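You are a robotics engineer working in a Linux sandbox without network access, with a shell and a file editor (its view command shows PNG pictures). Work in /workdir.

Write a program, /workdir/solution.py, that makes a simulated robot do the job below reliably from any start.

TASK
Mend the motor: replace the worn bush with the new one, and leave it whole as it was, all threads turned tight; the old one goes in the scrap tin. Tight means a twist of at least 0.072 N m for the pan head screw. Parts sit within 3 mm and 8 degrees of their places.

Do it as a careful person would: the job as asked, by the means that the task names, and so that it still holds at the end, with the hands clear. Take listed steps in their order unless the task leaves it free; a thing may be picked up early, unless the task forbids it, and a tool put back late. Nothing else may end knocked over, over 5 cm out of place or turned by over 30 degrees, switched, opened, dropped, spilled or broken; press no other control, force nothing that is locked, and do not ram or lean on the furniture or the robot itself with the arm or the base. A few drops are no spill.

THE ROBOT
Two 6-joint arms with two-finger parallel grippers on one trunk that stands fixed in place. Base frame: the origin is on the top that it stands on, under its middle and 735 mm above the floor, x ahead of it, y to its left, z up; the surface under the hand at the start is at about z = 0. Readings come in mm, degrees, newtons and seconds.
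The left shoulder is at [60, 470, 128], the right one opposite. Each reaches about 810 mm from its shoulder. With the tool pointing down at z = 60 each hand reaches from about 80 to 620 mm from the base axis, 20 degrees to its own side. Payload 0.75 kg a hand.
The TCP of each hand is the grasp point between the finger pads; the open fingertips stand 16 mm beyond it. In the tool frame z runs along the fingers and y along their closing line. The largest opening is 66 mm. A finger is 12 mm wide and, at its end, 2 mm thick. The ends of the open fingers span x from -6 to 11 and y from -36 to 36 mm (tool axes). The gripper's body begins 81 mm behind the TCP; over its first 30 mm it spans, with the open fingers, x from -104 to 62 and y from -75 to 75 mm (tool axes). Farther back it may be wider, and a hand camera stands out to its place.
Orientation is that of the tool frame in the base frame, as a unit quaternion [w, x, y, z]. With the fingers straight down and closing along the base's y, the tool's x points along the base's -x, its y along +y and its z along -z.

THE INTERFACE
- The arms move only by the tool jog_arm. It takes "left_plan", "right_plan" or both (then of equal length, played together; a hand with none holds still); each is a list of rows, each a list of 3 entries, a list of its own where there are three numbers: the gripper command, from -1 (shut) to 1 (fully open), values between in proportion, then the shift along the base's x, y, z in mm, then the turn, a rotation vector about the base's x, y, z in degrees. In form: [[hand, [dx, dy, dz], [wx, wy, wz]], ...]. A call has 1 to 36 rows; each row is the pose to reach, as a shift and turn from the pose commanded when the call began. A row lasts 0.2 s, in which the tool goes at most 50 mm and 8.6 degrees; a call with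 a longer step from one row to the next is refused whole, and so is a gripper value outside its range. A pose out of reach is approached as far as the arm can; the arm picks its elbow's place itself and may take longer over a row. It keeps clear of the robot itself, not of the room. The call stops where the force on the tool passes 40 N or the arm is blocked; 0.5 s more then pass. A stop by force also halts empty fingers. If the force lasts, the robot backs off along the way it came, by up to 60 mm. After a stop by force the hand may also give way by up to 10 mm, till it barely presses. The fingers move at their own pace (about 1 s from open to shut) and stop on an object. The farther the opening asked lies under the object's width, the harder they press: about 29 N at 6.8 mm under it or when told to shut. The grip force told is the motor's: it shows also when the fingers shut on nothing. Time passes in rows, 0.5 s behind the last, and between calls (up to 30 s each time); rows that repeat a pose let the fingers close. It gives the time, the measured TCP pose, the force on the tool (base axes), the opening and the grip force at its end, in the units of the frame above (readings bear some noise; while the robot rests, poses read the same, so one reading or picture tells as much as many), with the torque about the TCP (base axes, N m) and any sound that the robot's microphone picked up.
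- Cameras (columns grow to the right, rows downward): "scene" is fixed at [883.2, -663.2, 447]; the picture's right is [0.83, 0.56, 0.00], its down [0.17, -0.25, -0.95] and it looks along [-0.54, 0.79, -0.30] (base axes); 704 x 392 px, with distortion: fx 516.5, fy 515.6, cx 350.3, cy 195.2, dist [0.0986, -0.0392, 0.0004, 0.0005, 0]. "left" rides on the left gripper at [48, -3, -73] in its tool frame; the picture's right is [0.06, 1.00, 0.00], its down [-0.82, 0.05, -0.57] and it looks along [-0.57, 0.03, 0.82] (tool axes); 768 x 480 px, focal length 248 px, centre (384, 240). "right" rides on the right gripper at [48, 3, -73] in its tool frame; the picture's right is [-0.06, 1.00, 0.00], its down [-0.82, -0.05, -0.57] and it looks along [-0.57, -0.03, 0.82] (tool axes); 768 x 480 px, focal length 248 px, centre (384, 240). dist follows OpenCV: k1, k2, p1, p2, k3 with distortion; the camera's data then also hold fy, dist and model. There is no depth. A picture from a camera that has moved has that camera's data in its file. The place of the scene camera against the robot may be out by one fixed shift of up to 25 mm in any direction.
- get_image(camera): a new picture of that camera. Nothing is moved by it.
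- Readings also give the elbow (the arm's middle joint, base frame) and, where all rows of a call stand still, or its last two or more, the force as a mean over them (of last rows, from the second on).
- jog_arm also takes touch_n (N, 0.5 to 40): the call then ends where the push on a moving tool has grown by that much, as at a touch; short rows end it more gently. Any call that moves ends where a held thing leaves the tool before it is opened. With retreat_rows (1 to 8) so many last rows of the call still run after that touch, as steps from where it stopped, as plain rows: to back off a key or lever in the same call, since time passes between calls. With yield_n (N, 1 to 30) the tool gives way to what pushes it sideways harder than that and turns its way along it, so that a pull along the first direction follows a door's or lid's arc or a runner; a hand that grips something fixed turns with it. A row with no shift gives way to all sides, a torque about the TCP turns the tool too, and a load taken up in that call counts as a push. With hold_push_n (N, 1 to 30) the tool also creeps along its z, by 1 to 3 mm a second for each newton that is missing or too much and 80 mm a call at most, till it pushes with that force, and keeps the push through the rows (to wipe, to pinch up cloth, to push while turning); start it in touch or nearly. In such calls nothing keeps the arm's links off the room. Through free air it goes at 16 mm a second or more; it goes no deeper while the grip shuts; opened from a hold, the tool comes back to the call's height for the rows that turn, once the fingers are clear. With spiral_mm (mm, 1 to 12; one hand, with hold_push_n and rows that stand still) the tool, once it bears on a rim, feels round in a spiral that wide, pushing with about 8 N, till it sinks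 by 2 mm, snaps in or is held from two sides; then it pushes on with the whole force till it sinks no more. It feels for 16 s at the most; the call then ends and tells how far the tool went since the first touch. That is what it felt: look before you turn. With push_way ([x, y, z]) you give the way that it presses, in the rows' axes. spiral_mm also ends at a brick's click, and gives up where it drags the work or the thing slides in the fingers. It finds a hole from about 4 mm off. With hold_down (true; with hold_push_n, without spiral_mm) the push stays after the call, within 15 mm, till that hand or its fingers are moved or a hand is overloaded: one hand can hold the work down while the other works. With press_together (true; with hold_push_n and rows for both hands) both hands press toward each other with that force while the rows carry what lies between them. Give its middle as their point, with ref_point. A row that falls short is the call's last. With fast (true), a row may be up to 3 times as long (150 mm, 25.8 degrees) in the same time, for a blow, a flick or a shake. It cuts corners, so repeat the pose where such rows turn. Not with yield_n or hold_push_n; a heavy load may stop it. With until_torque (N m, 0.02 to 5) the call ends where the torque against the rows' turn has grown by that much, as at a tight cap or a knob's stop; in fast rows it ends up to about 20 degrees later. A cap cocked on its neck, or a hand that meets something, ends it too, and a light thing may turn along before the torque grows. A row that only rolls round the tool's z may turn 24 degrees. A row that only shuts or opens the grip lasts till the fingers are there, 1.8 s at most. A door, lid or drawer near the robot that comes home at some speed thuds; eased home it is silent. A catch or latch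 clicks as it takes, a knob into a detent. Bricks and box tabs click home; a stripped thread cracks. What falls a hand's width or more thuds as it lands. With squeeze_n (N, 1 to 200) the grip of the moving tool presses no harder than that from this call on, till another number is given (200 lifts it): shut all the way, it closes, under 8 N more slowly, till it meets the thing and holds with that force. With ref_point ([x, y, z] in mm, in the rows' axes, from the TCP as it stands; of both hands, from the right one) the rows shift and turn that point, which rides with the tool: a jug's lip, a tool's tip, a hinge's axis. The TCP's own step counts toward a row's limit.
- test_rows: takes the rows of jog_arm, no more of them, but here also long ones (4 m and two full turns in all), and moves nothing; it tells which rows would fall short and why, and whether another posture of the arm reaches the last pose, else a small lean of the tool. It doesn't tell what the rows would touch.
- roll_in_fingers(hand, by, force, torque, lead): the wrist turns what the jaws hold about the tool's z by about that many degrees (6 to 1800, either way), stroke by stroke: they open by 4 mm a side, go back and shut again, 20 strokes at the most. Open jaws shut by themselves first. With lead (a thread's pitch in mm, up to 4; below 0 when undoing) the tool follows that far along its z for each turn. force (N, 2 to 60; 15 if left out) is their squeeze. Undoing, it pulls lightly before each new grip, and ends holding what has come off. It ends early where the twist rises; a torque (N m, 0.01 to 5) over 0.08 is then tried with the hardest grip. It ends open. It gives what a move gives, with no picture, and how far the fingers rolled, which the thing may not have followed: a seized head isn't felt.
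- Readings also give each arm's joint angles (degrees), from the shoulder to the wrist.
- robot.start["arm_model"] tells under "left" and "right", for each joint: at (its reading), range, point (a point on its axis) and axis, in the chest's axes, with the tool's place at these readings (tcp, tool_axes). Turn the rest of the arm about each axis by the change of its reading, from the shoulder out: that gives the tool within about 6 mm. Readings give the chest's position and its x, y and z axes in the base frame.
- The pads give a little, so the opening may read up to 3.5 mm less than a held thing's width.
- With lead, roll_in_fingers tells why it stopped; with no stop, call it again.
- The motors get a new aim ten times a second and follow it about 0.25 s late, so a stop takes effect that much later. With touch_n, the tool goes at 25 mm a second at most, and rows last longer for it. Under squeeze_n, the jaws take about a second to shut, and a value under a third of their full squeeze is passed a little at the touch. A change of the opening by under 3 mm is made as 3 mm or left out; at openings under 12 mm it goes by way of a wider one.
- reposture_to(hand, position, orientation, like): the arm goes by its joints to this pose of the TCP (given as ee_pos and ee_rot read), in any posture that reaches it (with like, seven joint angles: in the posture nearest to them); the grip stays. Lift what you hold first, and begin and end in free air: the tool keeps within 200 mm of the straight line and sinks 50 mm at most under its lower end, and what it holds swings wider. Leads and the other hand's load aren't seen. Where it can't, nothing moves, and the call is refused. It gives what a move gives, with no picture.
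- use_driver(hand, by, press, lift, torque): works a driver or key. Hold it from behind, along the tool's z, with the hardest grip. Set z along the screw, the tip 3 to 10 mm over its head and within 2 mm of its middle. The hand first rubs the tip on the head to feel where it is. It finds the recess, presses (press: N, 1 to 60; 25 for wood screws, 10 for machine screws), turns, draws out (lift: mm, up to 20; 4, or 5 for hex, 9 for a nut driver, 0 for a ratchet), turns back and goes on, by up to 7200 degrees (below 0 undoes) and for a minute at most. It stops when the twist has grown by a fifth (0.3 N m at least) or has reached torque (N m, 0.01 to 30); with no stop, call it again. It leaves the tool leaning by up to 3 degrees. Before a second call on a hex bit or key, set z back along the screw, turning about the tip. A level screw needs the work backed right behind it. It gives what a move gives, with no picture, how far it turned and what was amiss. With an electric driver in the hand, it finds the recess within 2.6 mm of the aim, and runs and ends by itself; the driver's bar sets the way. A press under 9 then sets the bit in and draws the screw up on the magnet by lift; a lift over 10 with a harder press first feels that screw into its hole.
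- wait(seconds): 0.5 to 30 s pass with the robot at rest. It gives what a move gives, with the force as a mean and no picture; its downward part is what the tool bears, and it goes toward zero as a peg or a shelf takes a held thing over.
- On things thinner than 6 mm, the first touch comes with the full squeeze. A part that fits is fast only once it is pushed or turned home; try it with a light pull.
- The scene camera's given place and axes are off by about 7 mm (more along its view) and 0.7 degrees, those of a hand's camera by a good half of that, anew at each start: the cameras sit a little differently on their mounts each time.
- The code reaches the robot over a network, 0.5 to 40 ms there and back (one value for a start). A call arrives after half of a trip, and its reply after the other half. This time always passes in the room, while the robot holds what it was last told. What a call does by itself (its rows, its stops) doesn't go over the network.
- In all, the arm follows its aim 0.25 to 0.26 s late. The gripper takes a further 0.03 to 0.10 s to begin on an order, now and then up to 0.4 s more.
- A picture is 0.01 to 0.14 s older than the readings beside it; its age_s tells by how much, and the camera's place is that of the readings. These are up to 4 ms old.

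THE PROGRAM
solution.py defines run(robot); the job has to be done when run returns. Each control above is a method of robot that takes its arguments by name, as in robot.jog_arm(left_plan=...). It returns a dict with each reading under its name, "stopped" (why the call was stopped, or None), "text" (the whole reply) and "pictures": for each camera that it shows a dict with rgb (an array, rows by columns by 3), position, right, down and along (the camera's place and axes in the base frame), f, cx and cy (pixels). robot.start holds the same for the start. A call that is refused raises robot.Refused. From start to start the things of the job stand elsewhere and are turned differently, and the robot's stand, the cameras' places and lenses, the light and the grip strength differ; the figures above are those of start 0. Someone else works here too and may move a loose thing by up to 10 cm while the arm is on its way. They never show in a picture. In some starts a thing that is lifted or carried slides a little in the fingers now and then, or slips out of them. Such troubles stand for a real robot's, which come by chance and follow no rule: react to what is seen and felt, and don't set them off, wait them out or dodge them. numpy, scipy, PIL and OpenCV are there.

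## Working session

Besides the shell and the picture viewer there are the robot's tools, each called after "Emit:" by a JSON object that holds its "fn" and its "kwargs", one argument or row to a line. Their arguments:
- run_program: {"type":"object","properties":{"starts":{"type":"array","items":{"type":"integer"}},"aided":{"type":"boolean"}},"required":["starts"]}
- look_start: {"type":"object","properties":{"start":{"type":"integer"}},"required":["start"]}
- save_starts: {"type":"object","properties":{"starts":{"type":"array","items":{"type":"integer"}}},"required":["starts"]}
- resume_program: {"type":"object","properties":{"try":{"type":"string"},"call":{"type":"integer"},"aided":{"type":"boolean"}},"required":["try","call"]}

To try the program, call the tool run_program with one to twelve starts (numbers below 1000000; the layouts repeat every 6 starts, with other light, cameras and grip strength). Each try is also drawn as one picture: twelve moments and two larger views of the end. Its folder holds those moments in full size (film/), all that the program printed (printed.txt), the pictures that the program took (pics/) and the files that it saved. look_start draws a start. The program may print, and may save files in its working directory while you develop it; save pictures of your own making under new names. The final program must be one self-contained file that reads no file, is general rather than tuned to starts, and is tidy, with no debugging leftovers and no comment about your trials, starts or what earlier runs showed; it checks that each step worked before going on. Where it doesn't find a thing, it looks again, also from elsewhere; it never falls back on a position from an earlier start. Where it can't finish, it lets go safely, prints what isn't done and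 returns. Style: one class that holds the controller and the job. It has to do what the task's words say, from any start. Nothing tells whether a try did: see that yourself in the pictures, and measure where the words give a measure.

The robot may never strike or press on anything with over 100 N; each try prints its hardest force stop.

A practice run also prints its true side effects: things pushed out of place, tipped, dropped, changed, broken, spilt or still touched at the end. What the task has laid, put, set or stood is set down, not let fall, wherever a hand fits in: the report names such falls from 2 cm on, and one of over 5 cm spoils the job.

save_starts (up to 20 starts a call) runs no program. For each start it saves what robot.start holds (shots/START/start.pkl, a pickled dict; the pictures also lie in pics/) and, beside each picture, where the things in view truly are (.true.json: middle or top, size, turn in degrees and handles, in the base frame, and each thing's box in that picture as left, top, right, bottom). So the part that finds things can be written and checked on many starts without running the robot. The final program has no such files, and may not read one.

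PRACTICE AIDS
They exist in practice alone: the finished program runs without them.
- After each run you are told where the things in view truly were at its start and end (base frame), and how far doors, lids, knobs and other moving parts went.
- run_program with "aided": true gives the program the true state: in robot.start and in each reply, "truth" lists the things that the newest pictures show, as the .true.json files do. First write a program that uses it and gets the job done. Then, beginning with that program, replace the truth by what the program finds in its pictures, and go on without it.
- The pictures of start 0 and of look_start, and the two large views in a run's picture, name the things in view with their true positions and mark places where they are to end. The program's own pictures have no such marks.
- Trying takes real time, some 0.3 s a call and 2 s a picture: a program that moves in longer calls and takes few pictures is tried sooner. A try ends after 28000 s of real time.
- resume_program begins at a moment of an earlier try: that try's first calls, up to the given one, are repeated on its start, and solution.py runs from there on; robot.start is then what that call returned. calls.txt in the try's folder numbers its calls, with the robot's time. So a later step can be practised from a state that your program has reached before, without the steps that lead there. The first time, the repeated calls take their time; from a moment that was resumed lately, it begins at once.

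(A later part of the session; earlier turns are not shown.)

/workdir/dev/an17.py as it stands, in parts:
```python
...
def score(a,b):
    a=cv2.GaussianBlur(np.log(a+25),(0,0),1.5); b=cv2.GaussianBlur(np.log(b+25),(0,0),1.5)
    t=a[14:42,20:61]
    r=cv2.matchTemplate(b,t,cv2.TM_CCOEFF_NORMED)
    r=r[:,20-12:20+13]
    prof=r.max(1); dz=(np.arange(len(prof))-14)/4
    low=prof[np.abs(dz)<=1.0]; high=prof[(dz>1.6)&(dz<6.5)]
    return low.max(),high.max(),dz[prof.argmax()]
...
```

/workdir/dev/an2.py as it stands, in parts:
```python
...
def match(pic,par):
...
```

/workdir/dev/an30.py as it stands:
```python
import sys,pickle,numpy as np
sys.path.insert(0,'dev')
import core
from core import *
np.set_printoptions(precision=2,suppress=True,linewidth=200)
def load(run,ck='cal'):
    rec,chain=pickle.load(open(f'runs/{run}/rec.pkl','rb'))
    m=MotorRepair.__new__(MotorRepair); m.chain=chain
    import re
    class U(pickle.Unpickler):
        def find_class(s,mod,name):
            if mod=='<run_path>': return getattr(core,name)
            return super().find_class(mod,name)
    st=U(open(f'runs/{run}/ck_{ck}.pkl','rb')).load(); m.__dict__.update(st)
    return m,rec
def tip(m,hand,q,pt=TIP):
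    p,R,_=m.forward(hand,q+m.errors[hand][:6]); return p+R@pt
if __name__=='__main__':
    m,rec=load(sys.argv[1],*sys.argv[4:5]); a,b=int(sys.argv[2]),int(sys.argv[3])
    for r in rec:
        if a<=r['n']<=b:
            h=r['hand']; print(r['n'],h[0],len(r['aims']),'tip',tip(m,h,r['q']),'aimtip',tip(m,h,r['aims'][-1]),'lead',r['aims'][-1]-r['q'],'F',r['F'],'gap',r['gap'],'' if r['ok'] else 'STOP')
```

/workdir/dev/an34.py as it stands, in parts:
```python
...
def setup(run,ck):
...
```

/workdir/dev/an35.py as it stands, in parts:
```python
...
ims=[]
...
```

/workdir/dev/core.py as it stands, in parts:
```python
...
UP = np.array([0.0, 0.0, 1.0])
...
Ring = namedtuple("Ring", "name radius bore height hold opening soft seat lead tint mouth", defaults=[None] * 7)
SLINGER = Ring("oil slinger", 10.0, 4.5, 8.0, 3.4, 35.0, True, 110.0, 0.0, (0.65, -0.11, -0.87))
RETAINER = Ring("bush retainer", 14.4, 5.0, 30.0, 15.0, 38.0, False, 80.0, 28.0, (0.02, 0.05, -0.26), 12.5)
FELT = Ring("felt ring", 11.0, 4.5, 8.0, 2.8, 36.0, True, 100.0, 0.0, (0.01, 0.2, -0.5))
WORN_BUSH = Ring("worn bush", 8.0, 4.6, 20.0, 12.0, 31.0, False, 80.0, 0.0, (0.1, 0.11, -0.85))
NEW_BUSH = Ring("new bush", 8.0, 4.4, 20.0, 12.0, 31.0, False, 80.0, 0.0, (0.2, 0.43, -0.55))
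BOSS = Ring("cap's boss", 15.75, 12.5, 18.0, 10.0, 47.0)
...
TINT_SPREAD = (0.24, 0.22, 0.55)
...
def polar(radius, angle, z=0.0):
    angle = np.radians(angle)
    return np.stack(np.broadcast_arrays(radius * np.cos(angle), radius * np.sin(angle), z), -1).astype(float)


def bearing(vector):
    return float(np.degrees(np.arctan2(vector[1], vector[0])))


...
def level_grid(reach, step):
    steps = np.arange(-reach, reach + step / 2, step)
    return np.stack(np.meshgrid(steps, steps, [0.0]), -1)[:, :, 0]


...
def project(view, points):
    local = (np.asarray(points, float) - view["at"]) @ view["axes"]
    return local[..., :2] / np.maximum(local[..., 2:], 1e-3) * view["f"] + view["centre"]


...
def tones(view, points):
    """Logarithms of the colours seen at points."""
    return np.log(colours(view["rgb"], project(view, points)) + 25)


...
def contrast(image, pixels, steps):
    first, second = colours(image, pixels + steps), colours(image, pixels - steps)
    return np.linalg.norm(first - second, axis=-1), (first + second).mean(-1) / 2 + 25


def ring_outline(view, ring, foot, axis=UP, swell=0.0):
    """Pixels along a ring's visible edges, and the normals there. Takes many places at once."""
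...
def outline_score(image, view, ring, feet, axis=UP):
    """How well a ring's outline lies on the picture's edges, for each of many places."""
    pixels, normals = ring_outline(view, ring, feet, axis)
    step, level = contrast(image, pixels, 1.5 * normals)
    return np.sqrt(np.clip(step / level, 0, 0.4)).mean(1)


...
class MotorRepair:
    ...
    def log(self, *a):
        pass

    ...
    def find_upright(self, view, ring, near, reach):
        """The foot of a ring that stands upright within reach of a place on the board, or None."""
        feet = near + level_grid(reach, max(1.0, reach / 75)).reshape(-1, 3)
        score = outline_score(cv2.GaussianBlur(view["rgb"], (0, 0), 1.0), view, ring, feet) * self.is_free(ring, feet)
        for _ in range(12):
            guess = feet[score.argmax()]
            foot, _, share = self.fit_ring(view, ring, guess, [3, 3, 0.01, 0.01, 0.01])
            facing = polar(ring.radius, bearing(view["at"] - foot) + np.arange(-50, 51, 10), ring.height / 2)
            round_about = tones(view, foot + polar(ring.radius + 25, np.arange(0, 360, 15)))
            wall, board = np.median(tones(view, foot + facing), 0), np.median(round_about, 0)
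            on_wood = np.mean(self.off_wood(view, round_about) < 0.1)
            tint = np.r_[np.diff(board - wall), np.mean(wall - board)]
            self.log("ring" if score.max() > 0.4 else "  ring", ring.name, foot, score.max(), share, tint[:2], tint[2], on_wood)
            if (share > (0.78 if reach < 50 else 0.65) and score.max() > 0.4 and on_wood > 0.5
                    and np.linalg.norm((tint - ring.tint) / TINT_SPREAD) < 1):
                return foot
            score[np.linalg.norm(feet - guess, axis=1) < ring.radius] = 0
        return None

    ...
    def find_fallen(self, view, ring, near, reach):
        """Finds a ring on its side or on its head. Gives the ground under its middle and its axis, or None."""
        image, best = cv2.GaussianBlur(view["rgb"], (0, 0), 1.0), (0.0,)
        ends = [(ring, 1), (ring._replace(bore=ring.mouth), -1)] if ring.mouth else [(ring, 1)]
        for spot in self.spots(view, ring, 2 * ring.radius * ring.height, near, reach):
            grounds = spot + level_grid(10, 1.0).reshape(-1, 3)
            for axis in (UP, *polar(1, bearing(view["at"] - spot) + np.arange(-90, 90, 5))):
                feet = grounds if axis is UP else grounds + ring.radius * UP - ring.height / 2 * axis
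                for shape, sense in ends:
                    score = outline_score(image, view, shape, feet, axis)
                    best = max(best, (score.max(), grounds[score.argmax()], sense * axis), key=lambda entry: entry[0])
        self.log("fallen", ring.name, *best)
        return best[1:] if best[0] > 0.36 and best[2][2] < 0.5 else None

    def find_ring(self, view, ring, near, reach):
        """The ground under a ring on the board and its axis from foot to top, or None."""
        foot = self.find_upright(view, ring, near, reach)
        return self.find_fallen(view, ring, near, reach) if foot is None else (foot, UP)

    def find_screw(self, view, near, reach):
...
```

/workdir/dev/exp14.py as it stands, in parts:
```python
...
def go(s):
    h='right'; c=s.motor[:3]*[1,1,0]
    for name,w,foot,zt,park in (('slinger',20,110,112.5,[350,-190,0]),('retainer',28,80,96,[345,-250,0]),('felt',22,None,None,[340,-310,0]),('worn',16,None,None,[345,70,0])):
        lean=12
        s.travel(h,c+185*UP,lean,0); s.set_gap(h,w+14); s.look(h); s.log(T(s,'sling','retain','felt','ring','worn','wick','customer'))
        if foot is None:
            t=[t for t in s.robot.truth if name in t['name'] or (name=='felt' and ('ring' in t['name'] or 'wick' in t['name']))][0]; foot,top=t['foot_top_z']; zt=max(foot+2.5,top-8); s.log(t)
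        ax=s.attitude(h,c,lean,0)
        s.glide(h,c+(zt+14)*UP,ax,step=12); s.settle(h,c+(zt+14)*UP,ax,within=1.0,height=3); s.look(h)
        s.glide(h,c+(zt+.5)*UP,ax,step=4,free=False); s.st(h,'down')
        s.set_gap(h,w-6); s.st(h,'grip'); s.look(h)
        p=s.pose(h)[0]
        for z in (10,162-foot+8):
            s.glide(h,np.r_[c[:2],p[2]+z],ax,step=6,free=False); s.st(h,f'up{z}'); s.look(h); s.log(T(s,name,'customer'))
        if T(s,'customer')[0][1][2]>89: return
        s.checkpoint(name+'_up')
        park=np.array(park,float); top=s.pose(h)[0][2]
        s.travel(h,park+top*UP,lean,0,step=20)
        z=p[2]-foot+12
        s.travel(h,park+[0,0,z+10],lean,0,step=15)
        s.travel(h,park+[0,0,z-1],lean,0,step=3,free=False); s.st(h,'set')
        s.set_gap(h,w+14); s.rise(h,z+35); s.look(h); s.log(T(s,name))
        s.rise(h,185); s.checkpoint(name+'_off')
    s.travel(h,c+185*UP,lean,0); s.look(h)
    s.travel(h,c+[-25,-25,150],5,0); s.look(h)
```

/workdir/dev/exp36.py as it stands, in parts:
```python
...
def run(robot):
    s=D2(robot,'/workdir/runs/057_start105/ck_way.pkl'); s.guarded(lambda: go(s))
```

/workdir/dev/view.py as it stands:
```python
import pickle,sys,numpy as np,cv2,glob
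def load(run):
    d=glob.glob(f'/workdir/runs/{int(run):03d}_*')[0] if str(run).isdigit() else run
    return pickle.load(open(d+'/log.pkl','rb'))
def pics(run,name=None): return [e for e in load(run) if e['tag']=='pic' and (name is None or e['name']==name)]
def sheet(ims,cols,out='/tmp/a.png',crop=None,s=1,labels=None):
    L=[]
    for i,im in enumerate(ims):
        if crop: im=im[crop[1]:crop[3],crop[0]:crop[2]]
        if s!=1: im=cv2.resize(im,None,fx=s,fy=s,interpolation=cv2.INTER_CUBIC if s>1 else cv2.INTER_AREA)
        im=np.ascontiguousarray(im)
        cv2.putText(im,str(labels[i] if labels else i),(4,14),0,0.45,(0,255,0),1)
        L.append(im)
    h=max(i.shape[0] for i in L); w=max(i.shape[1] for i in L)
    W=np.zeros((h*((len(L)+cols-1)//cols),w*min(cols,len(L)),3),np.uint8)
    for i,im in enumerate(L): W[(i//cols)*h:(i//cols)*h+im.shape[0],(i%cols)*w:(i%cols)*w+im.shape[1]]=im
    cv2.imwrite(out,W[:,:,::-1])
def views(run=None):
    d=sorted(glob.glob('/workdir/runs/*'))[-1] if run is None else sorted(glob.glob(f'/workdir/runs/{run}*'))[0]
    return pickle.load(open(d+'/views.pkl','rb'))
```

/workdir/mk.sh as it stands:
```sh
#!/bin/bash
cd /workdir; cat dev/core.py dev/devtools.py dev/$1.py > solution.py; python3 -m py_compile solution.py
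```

```bash
cd /workdir; grep -h "HEARD" runs/059_start11[3458]/log.txt runs/057_start105/log.txt runs/06[0-3]*/log.txt | cut -c1-100 | sort | uniq -c | sort -rn | head -20; python3 dev/an30.py 063_start105 818 830 new | cut -c1-200 | sed 's/lead.*\] F/F/'; sed -n '826,829p' runs/063_start105/calls.txt | cut -c1-200; cat > /tmp/s.py <<'E'
import sys; sys.path.insert(0,'dev')
from view import *
from core import *
V=views('063'); ims=[]
for v in V:
    if v['n'] in (705,814):
        p=project(v,np.array([439,145,20.]) if v['n']==705 else np.array([558,-194,20.])).astype(int); print(v['at'],p)
        ims.append(v['rgb'][p[1]-70:p[1]+70,p[0]-90:p[0]+90])
sheet(ims,2,s=4)
E
python3 /tmp/s.py
```

```text
      1 [796 1332s] HEARD  snap snap
      1 [783 1310s] HEARD  snap snap
      1 [756 1292s] HEARD  snap snap
      1 [721 1250s] HEARD  snap snap
      1 [571 1063s] HEARD  pop pop
      1 [555 1040s] HEARD  pop pop
      1 [545 1036s] HEARD  pop pop
      1 [528 1047s] HEARD  pop pop
      1 [506 990s] HEARD  pop pop
818 r 1 tip [ 557.59 -193.27   69.74] aimtip [ 558.81 -191.63   76.84] F [0.0, -0.5, 0.6] gap 30.6 
819 r 4 tip [ 561.85 -196.34   33.19] aimtip [ 565.01 -196.67   38.52] F [0.4, 0.7, 1.4] gap 30.6 
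820 r 2 tip [ 561.73 -194.81   32.17] aimtip [ 566.3  -192.19   52.4 ] F [3.7, 2.7, -0.5] gap 30.6 
821 r 5 tip [ 561.8  -195.54   13.69] aimtip [ 563.36 -193.06   19.49] F [-0.2, 0.8, 1.2] gap 30.6 
822 r 2 tip [ 562.05 -193.18   15.62] aimtip [ 567.18 -191.42   33.32] F [2.9, 1.7, -1.0] gap 30.6 
823 r 2 tip [ 561.63 -193.97   15.56] aimtip [ 567.1  -191.86   32.9 ] F [-0.3, 1.1, -0.5] gap 30.6 
824 r 2 tip [ 561.4  -194.88   15.14] aimtip [ 567.01 -191.99   32.59] F [-0.7, -0.4, -1.2] gap 30.6 
825 r 2 tip [ 560.95 -194.54   14.3 ] aimtip [ 567.   -192.14   32.33] F [-1.3, -0.9, -1.4] gap 30.6 
826 r 1 tip [ 560.44 -194.87   14.56] aimtip [ 567.   -192.14   32.33] F [-2.6, -0.4, 0.0] gap 15.0 
829 r 1 tip [ 561.44 -196.12  189.95] aimtip [ 560.71 -196.55  208.8 ] F [6.3, 3.2, 1.7] gap 6.1 
830 r 3 tip [ 561.64 -196.36  224.17] aimtip [ 560.37 -196.74  250.27] F [0.8, 1.7, -1.1] gap 6.1 
826 1395.8 s jog_arm
827 1398.4 s jog_arm
828 1399.2 s reposture_to
829 1400.1 s jog_arm
[376.36079903 189.22299771 150.86831821] [391 136]
[ 495.94004841 -230.9518057   148.21288142] [390 134]
```

View /tmp/a.png

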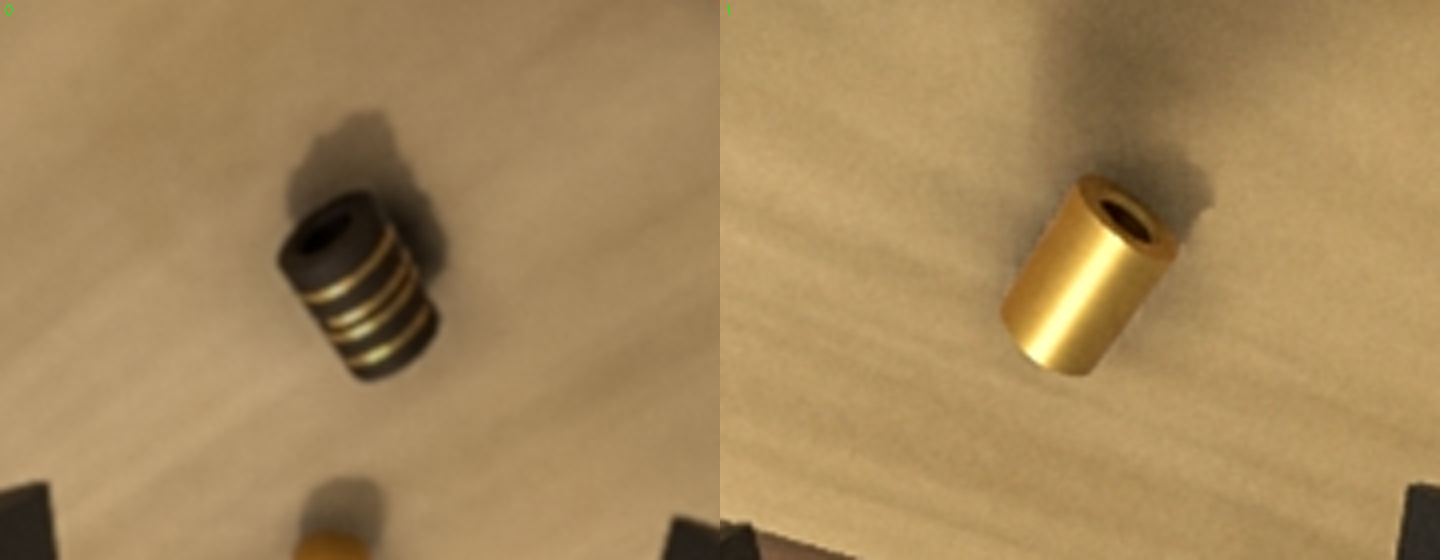

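```bash
cd /workdir; cat > dev/an36.py <<'E'
import sys,time,glob,re; sys.path.insert(0,'dev')
from an34 import *
from multiprocessing import Pool
R={q.name:q for q in (SLINGER,FELT,RETAINER,WORN_BUSH,NEW_BUSH)}
def table(m,view,ring,spot,k):
    image=cv2.GaussianBlur(cv2.morphologyEx(view["rgb"],cv2.MORPH_OPEN,np.ones((k,k))) if k else view['rgb'], (0, 0), 1.0)
    ends = [(ring, 1), (ring._replace(bore=ring.mouth), -1)] if ring.mouth else [(ring, 1)]
    grounds = spot + level_grid(10, 1.0).reshape(-1, 3); out=[]
    for axis in (UP, *polar(1, bearing(view["at"] - spot) + np.arange(-90, 90, 5))):
        feet = grounds if axis is UP else grounds + ring.radius * UP - ring.height / 2 * axis
        for shape, sense in ends:
            out.append((outline_score(image, view, shape, feet, axis).max(),sense*axis))
    up=out[0][0]; b=max(out[1:],key=lambda e:e[0]); bb=max([e for e in out[1:] if abs(e[1]@b[1])<0.8],key=lambda e:e[0])
    return round(float(up),2),round(float(b[0]),2),round(bearing(b[1])) if b[1][2]==0 else 'dn',round(float(bb[0]),2)
def one(run):
    ck=sorted(glob.glob(f'runs/{run}/ck_*.pkl'))[0].split('ck_')[1][:-4]
    V=pickle.load(open(f'runs/{run}/views.pkl','rb')); m,_=an30.load(run,ck); out=[]; seen=set()
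    for l in open(f'runs/{run}/log.txt'):
        g=re.match(r'\[(\d+) \d+s\] (ring|fallen) ([a-z ]+?) (?:[\d.]+ )?\[([^\]]*)\] ?([\d.]+)? ?([\d.]+)?',l)
        if not g: continue
        n=int(g[1]); v=[v for v in V if v['n']==n]
        if not v or v[0]['tcp'][2]>120 or (g[2]=='ring' and (float(g[6])<0.78 or g[3] in seen)): continue
        seen.add(g[3]); v=dict(v[0],rgb=v[0]['rgb'].astype(np.float32)); spot=np.array(g[4].split(),float)
        out.append((run[-3:],n,g[2],g[3][-8:],g[6],table(m,v,R[g[3]],spot,0),table(m,v,R[g[3]],spot,5)))
    return out
if __name__=='__main__':
    runs=[r[5:] for p in sys.argv[1:] for r in sorted(glob.glob(f'runs/{p}*'))]
    with Pool(8) as p: res=sum(p.map(one,runs),[])
    for r in res:
        if r[2]=='fallen' or r[6][0]-r[6][1]<0.05: print(*r)
    for nm in set(r[3] for r in res):
        a=np.array([(r[5][0]-r[5][1],r[6][0]-r[6][1],float(r[4])) for r in res if r[2]=='ring' and r[3]==nm]); print(nm,len(a),a.min(0),np.median(a,0))
E
nproc; time python3 dev/an36.py 057 059 061 062 063
```

```text
2
100 573 ring orn bush 0.82 (0.62, 0.57, -35, 0.53) (0.6, 0.57, -35, 0.5)
101 567 ring orn bush 0.89 (0.61, 0.57, -34, 0.53) (0.6, 0.56, -34, 0.51)
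102 567 ring orn bush 0.85 (0.61, 0.56, -44, 0.52) (0.6, 0.56, -39, 0.49)
103 603 ring orn bush 0.8 (0.63, 0.57, -32, 0.52) (0.61, 0.56, -32, 0.49)
104 594 ring orn bush 0.89 (0.62, 0.57, -25, 0.51) (0.6, 0.57, -30, 0.49)
105 626 ring orn bush 0.84 (0.62, 0.57, -36, 0.53) (0.6, 0.56, -36, 0.49)
106 567 ring orn bush 0.87 (0.62, 0.57, -34, 0.55) (0.61, 0.56, -34, 0.51)
107 560 ring orn bush 0.82 (0.61, 0.57, -33, 0.52) (0.6, 0.56, -33, 0.51)
t33 596 ring orn bush 0.82 (0.62, 0.57, -34, 0.53) (0.6, 0.57, -34, 0.52)
rt8 580 ring orn bush 0.89 (0.61, 0.57, -39, 0.55) (0.6, 0.56, -39, 0.5)
108 564 ring orn bush 0.84 (0.61, 0.57, -35, 0.52) (0.6, 0.57, -35, 0.5)
109 593 ring orn bush 0.91 (0.6, 0.57, -44, 0.53) (0.6, 0.55, -39, 0.49)
110 576 ring orn bush 0.8 (0.63, 0.57, -41, 0.55) (0.61, 0.56, -36, 0.51)
111 638 ring orn bush 0.84 (0.61, 0.56, -37, 0.51) (0.59, 0.55, -37, 0.5)
112 568 ring orn bush 0.82 (0.61, 0.57, -36, 0.53) (0.6, 0.56, -36, 0.5)
112 608 ring new bush 0.91 (0.61, 0.53, -135, 0.5) (0.59, 0.54, -135, 0.48)
114 561 ring orn bush 0.84 (0.62, 0.57, -34, 0.54) (0.6, 0.57, -34, 0.51)
115 600 ring orn bush 0.85 (0.62, 0.56, -33, 0.52) (0.6, 0.56, -28, 0.5)
116 575 ring orn bush 0.84 (0.62, 0.57, -34, 0.51) (0.6, 0.56, -34, 0.49)
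118 615 ring orn bush 0.91 (0.61, 0.57, -35, 0.52) (0.6, 0.57, -35, 0.49)
119 610 ring orn bush 0.84 (0.61, 0.57, -39, 0.52) (0.59, 0.57, -39, 0.51)
105 982 fallen retainer None (0.38, 0.56, 17, 0.51) (0.37, 0.55, 22, 0.5)
105 1005 fallen retainer None (0.39, 0.52, 173, 0.4) (0.39, 0.51, 173, 0.41)
105 1030 fallen retainer None (0.43, 0.51, 'dn', 0.45) (0.42, 0.49, 'dn', 0.43)
105 1058 fallen retainer None (0.37, 0.54, -5, 0.42) (0.38, 0.52, -5, 0.41)
105 1083 fallen retainer None (0.38, 0.53, 173, 0.39) (0.38, 0.52, 173, 0.4)
105 796 fallen elt ring None (0.44, 0.53, 177, 0.42) (0.43, 0.52, 177, 0.41)
105 820 fallen elt ring None (0.41, 0.54, 173, 0.42) (0.42, 0.53, 173, 0.41)
105 705 fallen orn bush None (0.58, 0.59, 60, 0.59) (0.5, 0.59, 60, 0.58)
105 814 fallen new bush None (0.44, 0.56, 171, 0.49) (0.42, 0.55, 171, 0.45)
orn bush 24 [0.03 0.02 0.8 ] [0.05 0.04 0.84]
elt ring 23 [0.12 0.11 0.96] [0.13 0.13 1.  ]
 slinger 23 [0.12 0.12 0.98] [0.13 0.13 0.98]
new bush 23 [0.08 0.05 0.91] [0.1  0.08 1.  ]
retainer 24 [0.09 0.09 0.85] [0.13 0.13 0.89]
real	0m24.312s
user	0m43.956s
sys	0m2.798s
```

```bash
cd /workdir; cat > dev/an37.py <<'E'
import sys,time,glob,re; sys.path.insert(0,'dev')
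from an34 import *
from multiprocessing import Pool
R={q.name:q for q in (SLINGER,FELT,RETAINER,WORN_BUSH,NEW_BUSH)}
def sc(image, view, ring, feet, axis, mode):
    pixels, normals = ring_outline(view, ring, feet, axis)
    step, level = contrast(image, pixels, 1.5 * normals)
    tang,_ = contrast(image, pixels, 1.5*normals[...,::-1]*[-1,1])
    if mode==0: return np.sqrt(np.clip(step / level, 0, 0.4)).mean(1)
    if mode==1: return np.sqrt(np.clip(step / level, 0, 1.0)).mean(1)
    if mode==2: return np.sqrt(np.clip((step-tang) / level, 0, 0.4)).mean(1)
    if mode==3: return np.sqrt(np.clip((step-2*tang) / level, 0, 0.4)).mean(1)
    if mode==4: return np.sqrt(np.clip((step-1.5*tang) / level, 0, 0.8)).mean(1)
def table(m,view,ring,spot,mode):
    image=cv2.GaussianBlur(view['rgb'], (0, 0), 1.0)
    ends = [(ring, 1), (ring._replace(bore=ring.mouth), -1)] if ring.mouth else [(ring, 1)]
    grounds = spot + level_grid(8, 1.0).reshape(-1, 3); out=[]
    for axis in (UP, *polar(1, bearing(view["at"] - spot) + np.arange(-90, 90, 5))):
        feet = grounds if axis is UP else grounds + ring.radius * UP - ring.height / 2 * axis
        for shape, sense in ends:
            out.append((sc(image, view, shape, feet, axis,mode).max(),sense*axis))
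    up=out[0][0]; b=max(out[1:],key=lambda e:e[0]); bb=max([e for e in out[1:] if abs(e[1]@b[1])<0.8],key=lambda e:e[0])
    return round(float(up),2),round(float(b[0]),2),round(bearing(b[1])) if b[1][2]==0 else 'dn',round(float(bb[0]),2)
def one(run):
    ck=sorted(glob.glob(f'runs/{run}/ck_*.pkl'))[0].split('ck_')[1][:-4]
    V=pickle.load(open(f'runs/{run}/views.pkl','rb')); m,_=an30.load(run,ck); out=[]; seen=set()
    for l in open(f'runs/{run}/log.txt'):
        g=re.match(r'\[(\d+) \d+s\] (ring|fallen) ([a-z ]+?) (?:[\d.]+ )?\[([^\]]*)\] ?([\d.]+)? ?([\d.]+)?',l)
        if not g: continue
        n=int(g[1]); v=[v for v in V if v['n']==n]
        if not v or v[0]['tcp'][2]>120 or (g[2]=='ring' and (float(g[6])<0.78 or g[3] in seen)): continue
        seen.add(g[3]); v=dict(v[0],rgb=v[0]['rgb'].astype(np.float32)); spot=np.array(g[4].split(),float)
        out.append((run[-3:],n,g[2],g[3][-8:],g[6],*[table(m,v,R[g[3]],spot,k) for k in range(1,5)]))
    return out
if __name__=='__main__':
    runs=[r[5:] for p in sys.argv[1:] for r in sorted(glob.glob(f'runs/{p}*'))]
    with Pool(2) as p: res=sum(p.map(one,runs),[])
    for r in res:
        if r[2]=='fallen': print(*r)
    for nm in set(r[3] for r in res):
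        a=np.array([[x[0]-x[1] for x in r[5:]]+[x[0] for x in r[5:]] for r in res if r[2]=='ring' and r[3]==nm]); print(nm,len(a),a.min(0),np.median(a,0))
E
time python3 dev/an37.py 057 059 061 062 063
```

```text
105 982 fallen retainer None (0.41, 0.7, 17, 0.56) (0.24, 0.5, 17, 0.4) (0.18, 0.45, 22, 0.32) (0.22, 0.56, 17, 0.36)
105 1005 fallen retainer None (0.41, 0.57, 173, 0.43) (0.21, 0.43, 173, 0.27) (0.14, 0.35, 173, 0.18) (0.17, 0.4, 173, 0.23)
105 1030 fallen retainer None (0.46, 0.58, 'dn', 0.47) (0.36, 0.45, 'dn', 0.35) (0.28, 0.4, 'dn', 0.31) (0.34, 0.47, 'dn', 0.34)
105 1058 fallen retainer None (0.41, 0.68, -10, 0.42) (0.22, 0.47, -10, 0.27) (0.15, 0.4, -5, 0.2) (0.19, 0.51, -10, 0.24)
105 1083 fallen retainer None (0.39, 0.59, 173, 0.43) (0.21, 0.47, 173, 0.27) (0.13, 0.39, 173, 0.19) (0.18, 0.46, 173, 0.23)
105 796 fallen elt ring None (0.48, 0.62, 172, 0.44) (0.34, 0.45, 177, 0.25) (0.22, 0.37, 177, 0.17) (0.28, 0.45, 177, 0.21)
105 820 fallen elt ring None (0.43, 0.62, 173, 0.45) (0.26, 0.46, 173, 0.24) (0.17, 0.38, 173, 0.15) (0.22, 0.47, 173, 0.17)
105 705 fallen orn bush None (0.7, 0.79, 175, 0.75) (0.42, 0.52, 175, 0.49) (0.29, 0.47, 175, 0.36) (0.37, 0.63, 175, 0.43)
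105 814 fallen new bush None (0.45, 0.64, 171, 0.53) (0.24, 0.45, 171, 0.33) (0.15, 0.34, 171, 0.24) (0.19, 0.43, 171, 0.28)
retainer 24 [0.17 0.1  0.1  0.14 0.57 0.45 0.4  0.48] [0.21 0.13 0.13 0.18 0.63 0.47 0.44 0.53]
orn bush 24 [-0.01  0.05  0.05  0.05  0.79  0.57  0.49  0.65] [0.02 0.07 0.1  0.1  0.84 0.6  0.55 0.72]
 slinger 23 [0.2  0.22 0.29 0.34 0.73 0.6  0.56 0.66] [0.24 0.24 0.32 0.38 0.79 0.61 0.58 0.71]
new bush 23 [0.21 0.1  0.1  0.22 0.77 0.56 0.51 0.67] [0.24 0.16 0.19 0.31 0.8  0.59 0.54 0.7 ]
elt ring 23 [0.18 0.19 0.26 0.31 0.73 0.56 0.52 0.65] [0.21 0.22 0.29 0.34 0.77 0.57 0.55 0.69]
real	0m44.835s
user	1m16.901s
sys	0m0.794s
```

```bash
cd /workdir; python3 - <<'E'
s=open('dev/core.py').read()
def rep(a,b,n=1):
    global s
    assert s.count(a)==n,(a,s.count(a)); s=s.replace(a,b)
rep("""    step, level = contrast(image, pixels, 1.5 * normals)
    return np.sqrt(np.clip(step / level, 0, 0.4)).mean(1)
""","""    across, level = contrast(image, pixels, 1.5 * normals)
    along, _ = contrast(image, pixels, 1.5 * normals[..., ::-1] * [-1, 1])
    return np.sqrt(np.clip((across - 1.5 * along) / level, 0, 0.8)).mean(1)
""")
rep('"ring" if score.max() > 0.4 else','"ring" if score.max() > 0.3 else')
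rep("and score.max() > 0.4 and on_wood","and score.max() > 0.3 and on_wood")
rep("score = outline_score(image, view, shape, feet, axis)\n","score = outline_score(image, view, shape, feet, axis) + 0.06 * (axis is UP)\n")
rep("best[0] > 0.36 and","best[0] > (0.33 if reach < 50 else 0.22) and")
rep("""        return self.find_fallen(view, ring, near, reach) if foot is None else (foot, UP)
""","""        if foot is None:
            return self.find_fallen(view, ring, near, reach)
        return self.find_fallen(view, ring, foot, 15) or (foot, UP)
""")
open('dev/core.py','w').write(s)
E
cat > dev/an38.py <<'E'
import sys,time,glob,re; sys.path.insert(0,'dev')
from an34 import *
from multiprocessing import Pool
R={q.name:q for q in (SLINGER,FELT,RETAINER,WORN_BUSH,NEW_BUSH)}
def one(run):
    m,V=setup(run,'cal'); out=[]; done=set(); L=[]
    m.log=lambda *a: L.append(a); m.places={}
    for l in open(f'runs/{run}/log.txt'):
        g=re.match(r'\[(\d+) \d+s\] ring ([a-z ]+?) \[([^\]]*)\] ([\d.]+) ([\d.]+)',l)
        if not g or g[1] in done: continue
        done.add(g[1]); v=[v for v in V if v['n']==int(g[1])][0]; ring=R[g[2]]
        t=[t for t in v['truth'] if t['name'].endswith(ring.name) and 'centre' in t]
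        if not t: continue
        true=np.r_[t[0]['centre'][:2],12]+np.r_[m.motor[:2]-[430,-50],0]; wide=v['tcp'][2]>120; L.clear(); t0=time.time()
        f=m.find_ring(v,ring,*((np.r_[v['tcp'][:2],12],150) if wide else (true,25)))
        ok=f is not None and np.linalg.norm(f[0]-true)<12 and (f[1] is UP)==(t[0]['tilt']==0)
        r=[a for a in L if a[0].strip()=='ring'][-1]
        out.append((run,g[1],ring.name,wide,ok,len(L),round(float(r[3]),2),round(float(r[4]),2),round(float(r[7]),2),round(time.time()-t0,1),None if f is None else (f[0]-true,f[1],L[-1][2])))
    return out
if __name__=='__main__':
    runs=[r[5:] for p in sys.argv[1:] for r in sorted(glob.glob(f'runs/{p}*'))]
    with Pool(2) as p: res=sum(p.map(one,runs),[])
    for r in res:
        if not r[4]: print(*r)
    for key in sorted(set(r[2:4] for r in res)):
        a=np.array([r[5:10] for r in res if r[2:4]==key and r[4]]).reshape(-1,5); print(key,len(a),*((a.min(0),np.median(a,0),a.max(0)) if len(a) else ()))
E
time python3 dev/an38.py 056 057 059
```

```text
056_start12 624 worn bush False False 13 0.1 0.27 0.79 0.5 None
056_start18 610 worn bush False False 13 0.12 0.25 0.92 0.6 None
056_start4 611 worn bush False False 13 0.12 0.51 1.0 0.6 None
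056_start4 621 worn bush False False 13 0.1 0.44 1.0 0.6 None
056_start4 629 worn bush False False 13 0.09 0.18 0.92 0.6 None
057_start106 592 worn bush False False 13 0.05 0.0 1.0 0.2 None
057_start106 600 worn bush False False 13 0.11 0.13 0.88 0.5 None
057_start14 587 worn bush False False 13 0.1 0.18 0.79 0.5 None
057_start25 696 bush retainer False False 13 0.05 0.2 0.71 0.4 None
057_start8 646 new bush False False 13 0.13 0.29 0.75 0.4 None
059_start109 586 worn bush False False 13 0.09 0.11 1.0 0.5 None
059_start112 580 worn bush False False 13 0.12 0.16 0.88 0.6 None
059_start113 545 bush retainer False False 13 0.0 0.0 1.0 0.3 None
059_start113 550 bush retainer True False 2 0.41 0.69 1.0 0.7 (array([ 6.09, 75.85, -0.  ]), array([0., 0., 1.]), np.float32(0.47145727))
059_start113 556 bush retainer True False 13 0.16 0.24 0.5 0.7 None
059_start113 560 bush retainer True False 13 0.19 0.38 0.83 1.1 None
('bush retainer', np.False_) 62 [2.   0.   0.04 0.83 0.4 ] [2.   0.53 0.89 0.96 0.4 ] [13.    0.61  0.96  1.    0.7 ]
('bush retainer', np.True_) 2 [2.   0.31 0.4  0.5  0.7 ] [7.5  0.49 0.7  0.75 1.05] [13.    0.67  1.    1.    1.4 ]
('felt ring', np.False_) 59 [2.   0.62 0.96 1.   0.2 ] [2.   0.67 1.   1.   0.2 ] [2.   0.72 1.   1.   0.3 ]
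('new bush', np.False_) 121 [2.   0.45 0.89 0.96 0.1 ] [2.   0.68 0.98 1.   0.2 ] [2.   0.79 1.   1.   0.3 ]
('new bush', np.True_) 31 [2.   0.48 0.67 1.   0.4 ] [2.   0.62 0.8  1.   0.5 ] [2.   0.68 1.   1.   0.7 ]
('oil slinger', np.False_) 64 [2.   0.64 0.98 1.   0.2 ] [2.   0.69 0.98 1.   0.2 ] [2.   0.75 1.   1.   0.3 ]
('worn bush', np.False_) 60 [2.   0.64 0.78 0.88 0.1 ] [2.   0.75 0.92 1.   0.2 ] [2.   0.81 1.   1.   0.3 ]
('worn bush', np.True_) 4 [2.   0.48 0.76 0.92 0.3 ] [2.   0.65 0.95 0.98 0.55] [3.   0.74 0.98 1.   0.6 ]
real	1m8.647s
user	2m2.043s
sys	0m5.844s
```

```bash
cd /workdir; cat > /tmp/t.py <<'E'
import sys; sys.path.insert(0,'dev')
from an34 import *
for run,n in (('056_start12',624),('056_start18',610),('056_start4',611),('056_start4',621),('057_start106',600),('057_start14',587),('057_start25',696),('057_start8',646),('059_start109',586),('059_start112',580),('059_start113',545)):
    V=pickle.load(open(f'runs/{run}/views.pkl','rb')); v=[v for v in V if v['n']==n][0]
    L=[l.strip()[:100] for l in open(f'runs/{run}/log.txt') if l.startswith(f'[{n} ') and 'ring ' in l]
    print(run,n,v['hand'],v['tcp'].round(),L[-1],[(t['name'][-9:],t['centre']) for t in v['truth'] if 'centre' in t and any(t['name'].endswith(k) and k in L[-1] for k in ('worn bush','new bush','retainer'))])
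E
python3 /tmp/t.py
```

```text
056_start12 624 left [333.  51.  89.] [624 1126s] ring worn bush [333.96  45.55  12.  ] 0.63 0.89 [0.09 0.09] -0.9 [('worn bush', [334.0, 45.0, 22.0])]
056_start18 610 left [331.  51.  87.] [610 1117s] ring worn bush [335.13  43.71  12.  ] 0.63 0.95 [0.13 0.11] -0.98 [('worn bush', [334.0, 44.0, 22.0])]
056_start4 611 left [336.  47.  90.] [611 1122s] ring worn bush [337.37  39.69  12.  ] 0.63 0.96 [0.11 0.08] -0.98 [('worn bush', [336.0, 43.0, 22.0])]
056_start4 621 left [335.  43.  91.] [621 1133s] ring worn bush [349.29  51.74  12.  ] 0.13 0.0 [ 0.   -0.01] 0.05 [('worn bush', [386.0, 97.0, 22.0])]
057_start106 600 left [328. 130.  89.] [600 1101s] ring worn bush [331.74 128.15  12.  ] 0.63 0.95 [0.11 0.06] -0.98 [('worn bush', [331.0, 131.0, 22.0])]
057_start14 587 right [343.  42.  94.] [587 1129s] ring worn bush [339.41  48.2   12.  ] 0.61 0.89 [0.08 0.03] -0.84 [('worn bush', [334.0, 45.0, 22.0])]
057_start25 696 right [ 384. -259.   91.] [696 1235s] ring bush retainer [ 368.07 -275.55   12.  ] 0.0 0.0 [0.   0.01] 0.06 [(' retainer', [363.0, -345.0, 27.0])]
057_start8 646 right [338.  44.  87.] [646 1219s] ring new bush [340.85  56.88  12.  ] 0.16 0.09 [-0.  0.] -0.03 [('new bush', [407.0, 52.0, 22.0])]
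059_start109 586 right [340.  49.  95.] [586 1081s] ring worn bush [321.04  52.13  12.  ] 0.25 0.25 [-0.01  0.  ] 0.11 [('worn bush', [337.0, 47.0, 22.0])]
059_start112 580 left [333.  45.  91.] [580 1089s] ring worn bush [333.09  39.56  12.  ] 0.63 0.96 [0.04 0.01] -0.99 [('worn bush', [333.0, 43.0, 22.0])]
059_start113 545 right [ 523. -264.   90.] [545 1068s] ring bush retainer [ 506.64 -282.82   12.  ] 0.0 0.36 [0.1  0.17] -1.2 [(' retainer', [362.0, -278.0, 27.0])]
```

```bash
cd /workdir; cat > /tmp/t.py <<'E'
import sys; sys.path.insert(0,'dev')
from an34 import *
ims=[]
for run,n in (('056_start12',624),('056_start18',610),('056_start4',611),('057_start106',600),('057_start14',587),('059_start109',586),('059_start112',580)):
    m,V=setup(run,'cal'); v=[v for v in V if v['n']==n][0]; m.places={}; L=[]; m.log=lambda *a: L.append(a)
    t=[t for t in v['truth'] if t['name'].endswith('worn bush') and 'centre' in t]; true=np.r_[t[0]['centre'][:2],12]+np.r_[m.motor[:2]-[430,-50],0]
    m.find_ring(v,WORN_BUSH,true,25); print(run,m.wood[v['hand']],true)
    for a in L[:2]+L[-1:]: print('   ',*[round(float(x),2) if isinstance(x,(float,np.floating)) else x for x in a])
    p=project(v,true+10*UP).astype(int); ims.append(v['rgb'][max(0,p[1]-70):p[1]+70,p[0]-90:p[0]+90].astype(np.uint8))
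sheet(ims,4,s=2)
E
python3 /tmp/t.py
```

```text
056_start12 [ 0.15  0.04 -0.19] [334.5   45.16  12.  ]
    ring worn bush [333.95  45.53  12.  ] 0.76 0.89 [0.2  0.29] -1.18 1.0
      ring worn bush [325.65  55.14  12.  ] 0.3 0.56 [0.   0.03] -0.24 0.88
    fallen worn bush 0.85 [333.92  45.07  12.  ] [0. 0. 1.]
056_start18 [ 0.22  0.04 -0.26] [334.76  44.71  12.  ]
    ring worn bush [335.14  43.71  12.  ] 0.81 0.95 [0.16 0.36] -1.3 1.0
    ring worn bush [326.65  52.98  12.  ] 0.35 0.69 [ 0.01 -0.01] -0.42 0.71
    fallen worn bush 0.88 [335.06  43.6   12.  ] [0. 0. 1.]
056_start4 [ 0.16  0.04 -0.21] [337.55  40.64  12.  ]
    ring worn bush [337.36  39.7   12.  ] 0.83 0.96 [0.13 0.33] -1.19 1.0
    ring worn bush [328.94  49.39  12.  ] 0.36 0.65 [0.01 0.  ] -0.36 0.79
    fallen worn bush 0.86 [337.25  40.13  12.  ] [0. 0. 1.]
057_start106 [ 0.22  0.04 -0.25] [332.36 128.41  12.  ]
    ring worn bush [331.74 128.13  12.  ] 0.78 0.95 [0.2  0.23] -1.25 0.96
    ring worn bush [321.78 138.26  12.  ] 0.34 0.62 [ 0.03 -0.03] -0.33 0.92
    fallen worn bush 0.83 [331.32 128.47  12.  ] [0. 0. 1.]
057_start14 [ 0.21  0.04 -0.25] [339.5   47.28  12.  ]
    ring worn bush [339.4   48.21  12.  ] 0.74 0.85 [0.2  0.31] -1.27 1.0
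    ring worn bush [334.56  38.49  12.  ] 0.3 0.55 [ 0. -0.] 0.03 1.0
    fallen worn bush 0.81 [338.93  47.48  12.  ] [0. 0. 1.]
059_start109 [ 0.17  0.04 -0.21] [339.89  55.07  12.  ]
    ring worn bush [337.54  52.86  12.  ] 0.71 0.76 [0.11 0.11] -0.9 1.0
      ring worn bush [332.34  46.    12.  ] 0.28 0.51 [-0. -0.] -0.07 1.0
    fallen worn bush 0.78 [337.29  52.99  12.  ] [0. 0. 1.]
059_start112 [ 0.21  0.04 -0.25] [333.44  39.94  12.  ]
    ring worn bush [333.09  39.56  12.  ] 0.8 0.96 [0.22 0.04] -1.37 1.0
    ring worn bush [324.99  49.29  12.  ] 0.34 0.53 [-0.01 -0.02] -0.4 0.75
    fallen worn bush 0.86 [333.34  40.01  12.  ] [0. 0. 1.]
```

View /tmp/a.png

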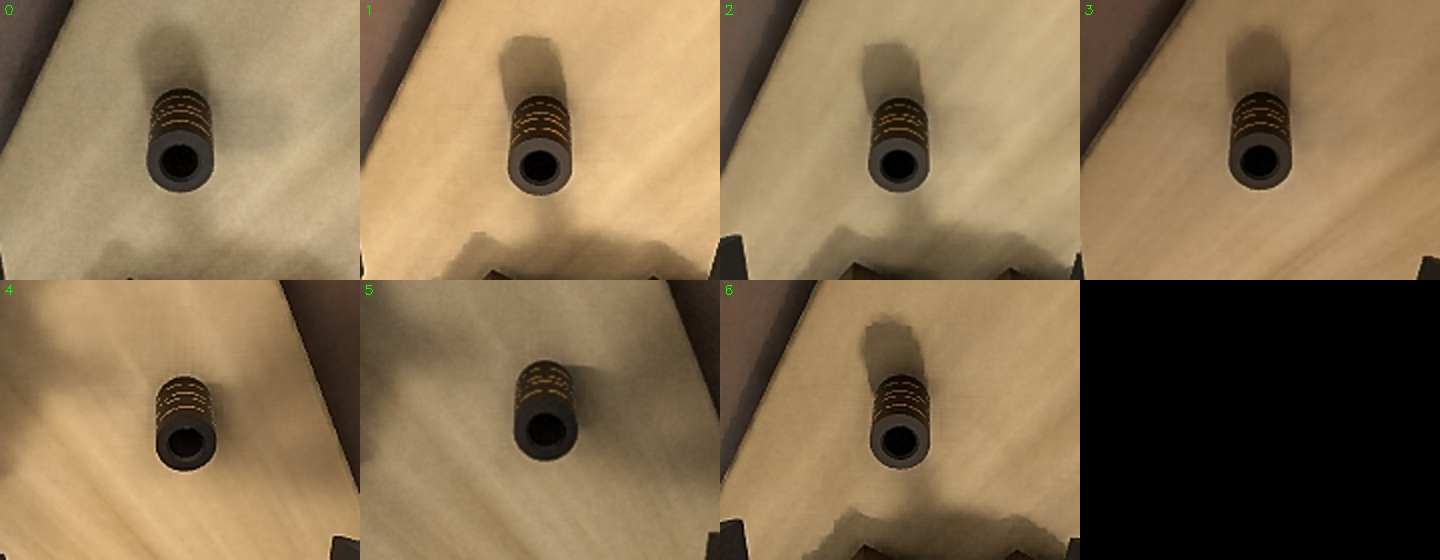

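```bash
cd /workdir; grep -n "wall" dev/core_v8b.py | head; python3 - <<'E'
s=open('dev/core.py').read()
def rep(a,b,n=1):
    global s
    assert s.count(a)==n,(a,s.count(a)); s=s.replace(a,b)
rep("""np.arange(-50, 51, 10), ring.height / 2)""","""np.arange(-50, 51, 10), np.linspace(0.2, 0.8, 9)[:, None] * ring.height)""")
rep("wall, board = np.median(tones(view, foot + facing), 0), np.median(round_about, 0)","wall, board = tones(view, foot + facing).mean((0, 1)), np.median(round_about, 0)")
open('dev/core.py','w').write(s)
E
cat > dev/an38.py <<'E'
import sys,time,glob,re; sys.path.insert(0,'dev')
from an34 import *
from multiprocessing import Pool
R={q.name:q for q in (SLINGER,FELT,RETAINER,WORN_BUSH,NEW_BUSH)}
def one(run):
    m,V=setup(run,'cal'); out=[]; done=set(); L=[]
    m.log=lambda *a: L.append(a); m.places={}; off=np.r_[m.motor[:2]-[430,-50],0]
    for l in open(f'runs/{run}/log.txt'):
        g=re.match(r'\[(\d+) \d+s\] ring ([a-z ]+?) \[([^\]]*)\] ([\d.]+) ([\d.]+)',l)
        if not g or g[1] in done: continue
        done.add(g[1]); v=[v for v in V if v['n']==int(g[1])][0]; ring=R[g[2]]
        t=[t for t in v['truth'] if t['name'].endswith(ring.name) and 'centre' in t]
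        if not t: continue
        true=np.r_[t[0]['centre'][:2],12]+off; wide=v['tcp'][2]>120; L.clear()
        if not wide and np.linalg.norm((true-v['tcp'])[:2])>35: continue
        m.find_upright(v,ring._replace(tint=(9,9,9)),*((np.r_[v['tcp'][:2],12],150) if wide else (true,25)))
        for a in L:
            if a[3]>0.2:
                d=[(np.linalg.norm((a[2]-off)[:2]-q['centre'][:2]),q['name']) for q in v['truth'] if 'centre' in q and q['name'] in R or q['name'].replace('oil felt','felt') in R and 'centre' in q]
                who=min(d)[1] if min(d)[0]<8 else '-'
                out.append((run,g[1],ring.name,bool(wide),bool(np.linalg.norm(a[2]-true)<6 and t[0]['tilt']==0),who,np.r_[a[3],a[4],a[5],a[6],a[7]]))
    return out
if __name__=='__main__':
    runs=[r[5:] for p in sys.argv[1:] for r in sorted(glob.glob(f'runs/{p}*'))]
    with Pool(2) as p: res=sum(p.map(one,runs),[])
    pickle.dump(res,open('/tmp/res.pkl','wb'))
    for key in sorted(set(r[2:4] for r in res)):
        a=np.array([r[6] for r in res if r[2:4]==key and r[4]]).reshape(-1,6); print(key,len(a),*((a.min(0),np.median(a,0),a.max(0)) if len(a) else ()))
        a=np.array([r[6] for r in res if r[2:4]==key and not r[4]]).reshape(-1,6); print('      false',len(a),a.max(0)[:2] if len(a) else '')
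E
time python3 dev/an38.py 056 057 059
```

```text
60:# tint: logarithms of the wall's red/green, green/blue and brightness against the board's.
649:            wall, board = (np.log(np.median(colours(image, project(view, foot + points)), 0) + 25)
651:            tint = np.r_[np.diff(board - wall), np.mean(wall - board)]
('bush retainer', False) 60 [ 0.46  0.84  0.01  0.   -0.37  0.83] [ 0.53  0.89  0.02  0.03 -0.29  0.96] [ 0.61  0.96  0.03  0.08 -0.24  1.  ]
      false 1 [0.55 0.93]
('bush retainer', True) 1 [ 0.67  1.    0.01  0.01 -0.6   1.  ] [ 0.67  1.    0.01  0.01 -0.6   1.  ] [ 0.67  1.    0.01  0.01 -0.6   1.  ]
      false 48 [0.47 0.76]
('felt ring', False) 57 [ 0.62  0.96 -0.    0.18 -0.73  1.  ] [ 0.67  1.    0.01  0.22 -0.55  1.  ] [ 0.72  1.    0.03  0.27 -0.41  1.  ]
      false 2 [0.66 1.  ]
('new bush', False) 120 [ 0.45  0.89  0.17  0.36 -0.7   0.96] [ 0.68  0.98  0.2   0.42 -0.6   1.  ] [ 0.79  1.    0.22  0.48 -0.36  1.  ]
      false 188 [0.34 0.8 ]
('new bush', True) 31 [ 0.48  0.67  0.12  0.23 -0.78  1.  ] [ 0.62  0.8   0.16  0.33 -0.65  1.  ] [ 0.68  1.    0.2   0.41 -0.44  1.  ]
      false 341 [0.47 0.91]
('oil slinger', False) 64 [ 0.64  0.98  0.56 -0.12 -1.04  1.  ] [ 0.69  0.98  0.6  -0.1  -0.88  1.  ] [ 0.75  1.    0.67 -0.07 -0.73  1.  ]
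      false 0 
('worn bush', False) 68 [ 0.28  0.62  0.   -0.02 -1.14  0.92] [ 0.75  0.94  0.09  0.08 -0.98  1.  ] [ 0.83  1.    0.12  0.15 -0.08  1.  ]
      false 71 [0.39 0.82]
('worn bush', True) 4 [ 0.48  0.76  0.03 -0.02 -0.98  0.92] [ 0.64  0.95  0.04  0.01 -0.84  0.98] [ 0.74  0.98  0.07  0.05 -0.73  1.  ]
      false 44 [0.53 0.87]
real	1m37.119s
user	2m54.403s
sys	0m5.642s
```

```bash
cd /workdir; python3 - <<'E'
s=open('dev/core.py').read()
def rep(a,b,n=1):
    global s
    assert s.count(a)==n,(a,s.count(a)); s=s.replace(a,b)
rep("(0.65, -0.11, -0.87)","(0.6, -0.1, -0.88)"); rep("(0.02, 0.05, -0.26)","(0.02, 0.04, -0.35)"); rep("(0.01, 0.2, -0.5)","(0.01, 0.21, -0.55)")
rep("(0.1, 0.11, -0.85)","(0.08, 0.07, -0.95)"); rep("(0.2, 0.43, -0.55)","(0.19, 0.39, -0.6)")
rep("share > (0.78 if reach < 50 else 0.65) and score.max() > 0.3 and on_wood > 0.5","share > (0.72 if reach < 50 else 0.6) and score.max() > 0.38 and on_wood > 0.6")
open('dev/core.py','w').write(s)
E
cat > /tmp/t.py <<'E'
import sys; sys.path.insert(0,'dev')
from an34 import *
R={q.name:q for q in (SLINGER,FELT,RETAINER,WORN_BUSH,NEW_BUSH)}
for r in pickle.load(open('/tmp/res.pkl','rb')):
    a=r[6]; d=np.linalg.norm((a[2:5]-R[r[2]].tint)/TINT_SPREAD); ok=a[0]>0.38 and a[1]>(0.6 if r[3] else 0.72) and a[5]>0.6 and d<1
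    if ok!=r[4] or (r[4] and d>0.7): print(*r[:6],a,round(d,2),'ACCEPT' if ok else 'reject')
E
python3 /tmp/t.py
```

```text
056_start1 707 felt ring False False oil felt ring [ 0.64  1.   -0.    0.2  -0.44  1.  ] 0.2 ACCEPT
057_start100 608 new bush True True new bush [ 0.65  0.78  0.14  0.23 -0.6   1.  ] 0.78 ACCEPT
057_start25 704 bush retainer False False bush retainer [ 0.55  0.93  0.01  0.03 -0.43  0.92] 0.16 ACCEPT
059_start109 631 new bush True True new bush [ 0.61  0.78  0.13  0.23 -0.68  1.  ] 0.77 ACCEPT
059_start109 703 felt ring False False oil felt ring [ 0.66  1.    0.02  0.24 -0.66  1.  ] 0.24 ACCEPT
059_start113 550 bush retainer True False - [ 0.41  0.69 -0.   -0.   -0.02  1.  ] 0.64 ACCEPT
059_start114 594 new bush True True new bush [ 0.6   0.82  0.12  0.24 -0.62  1.  ] 0.76 ACCEPT
059_start118 615 worn bush False True worn bush [ 0.28  0.62  0.   -0.02 -0.08  0.92] 1.67 reject
```

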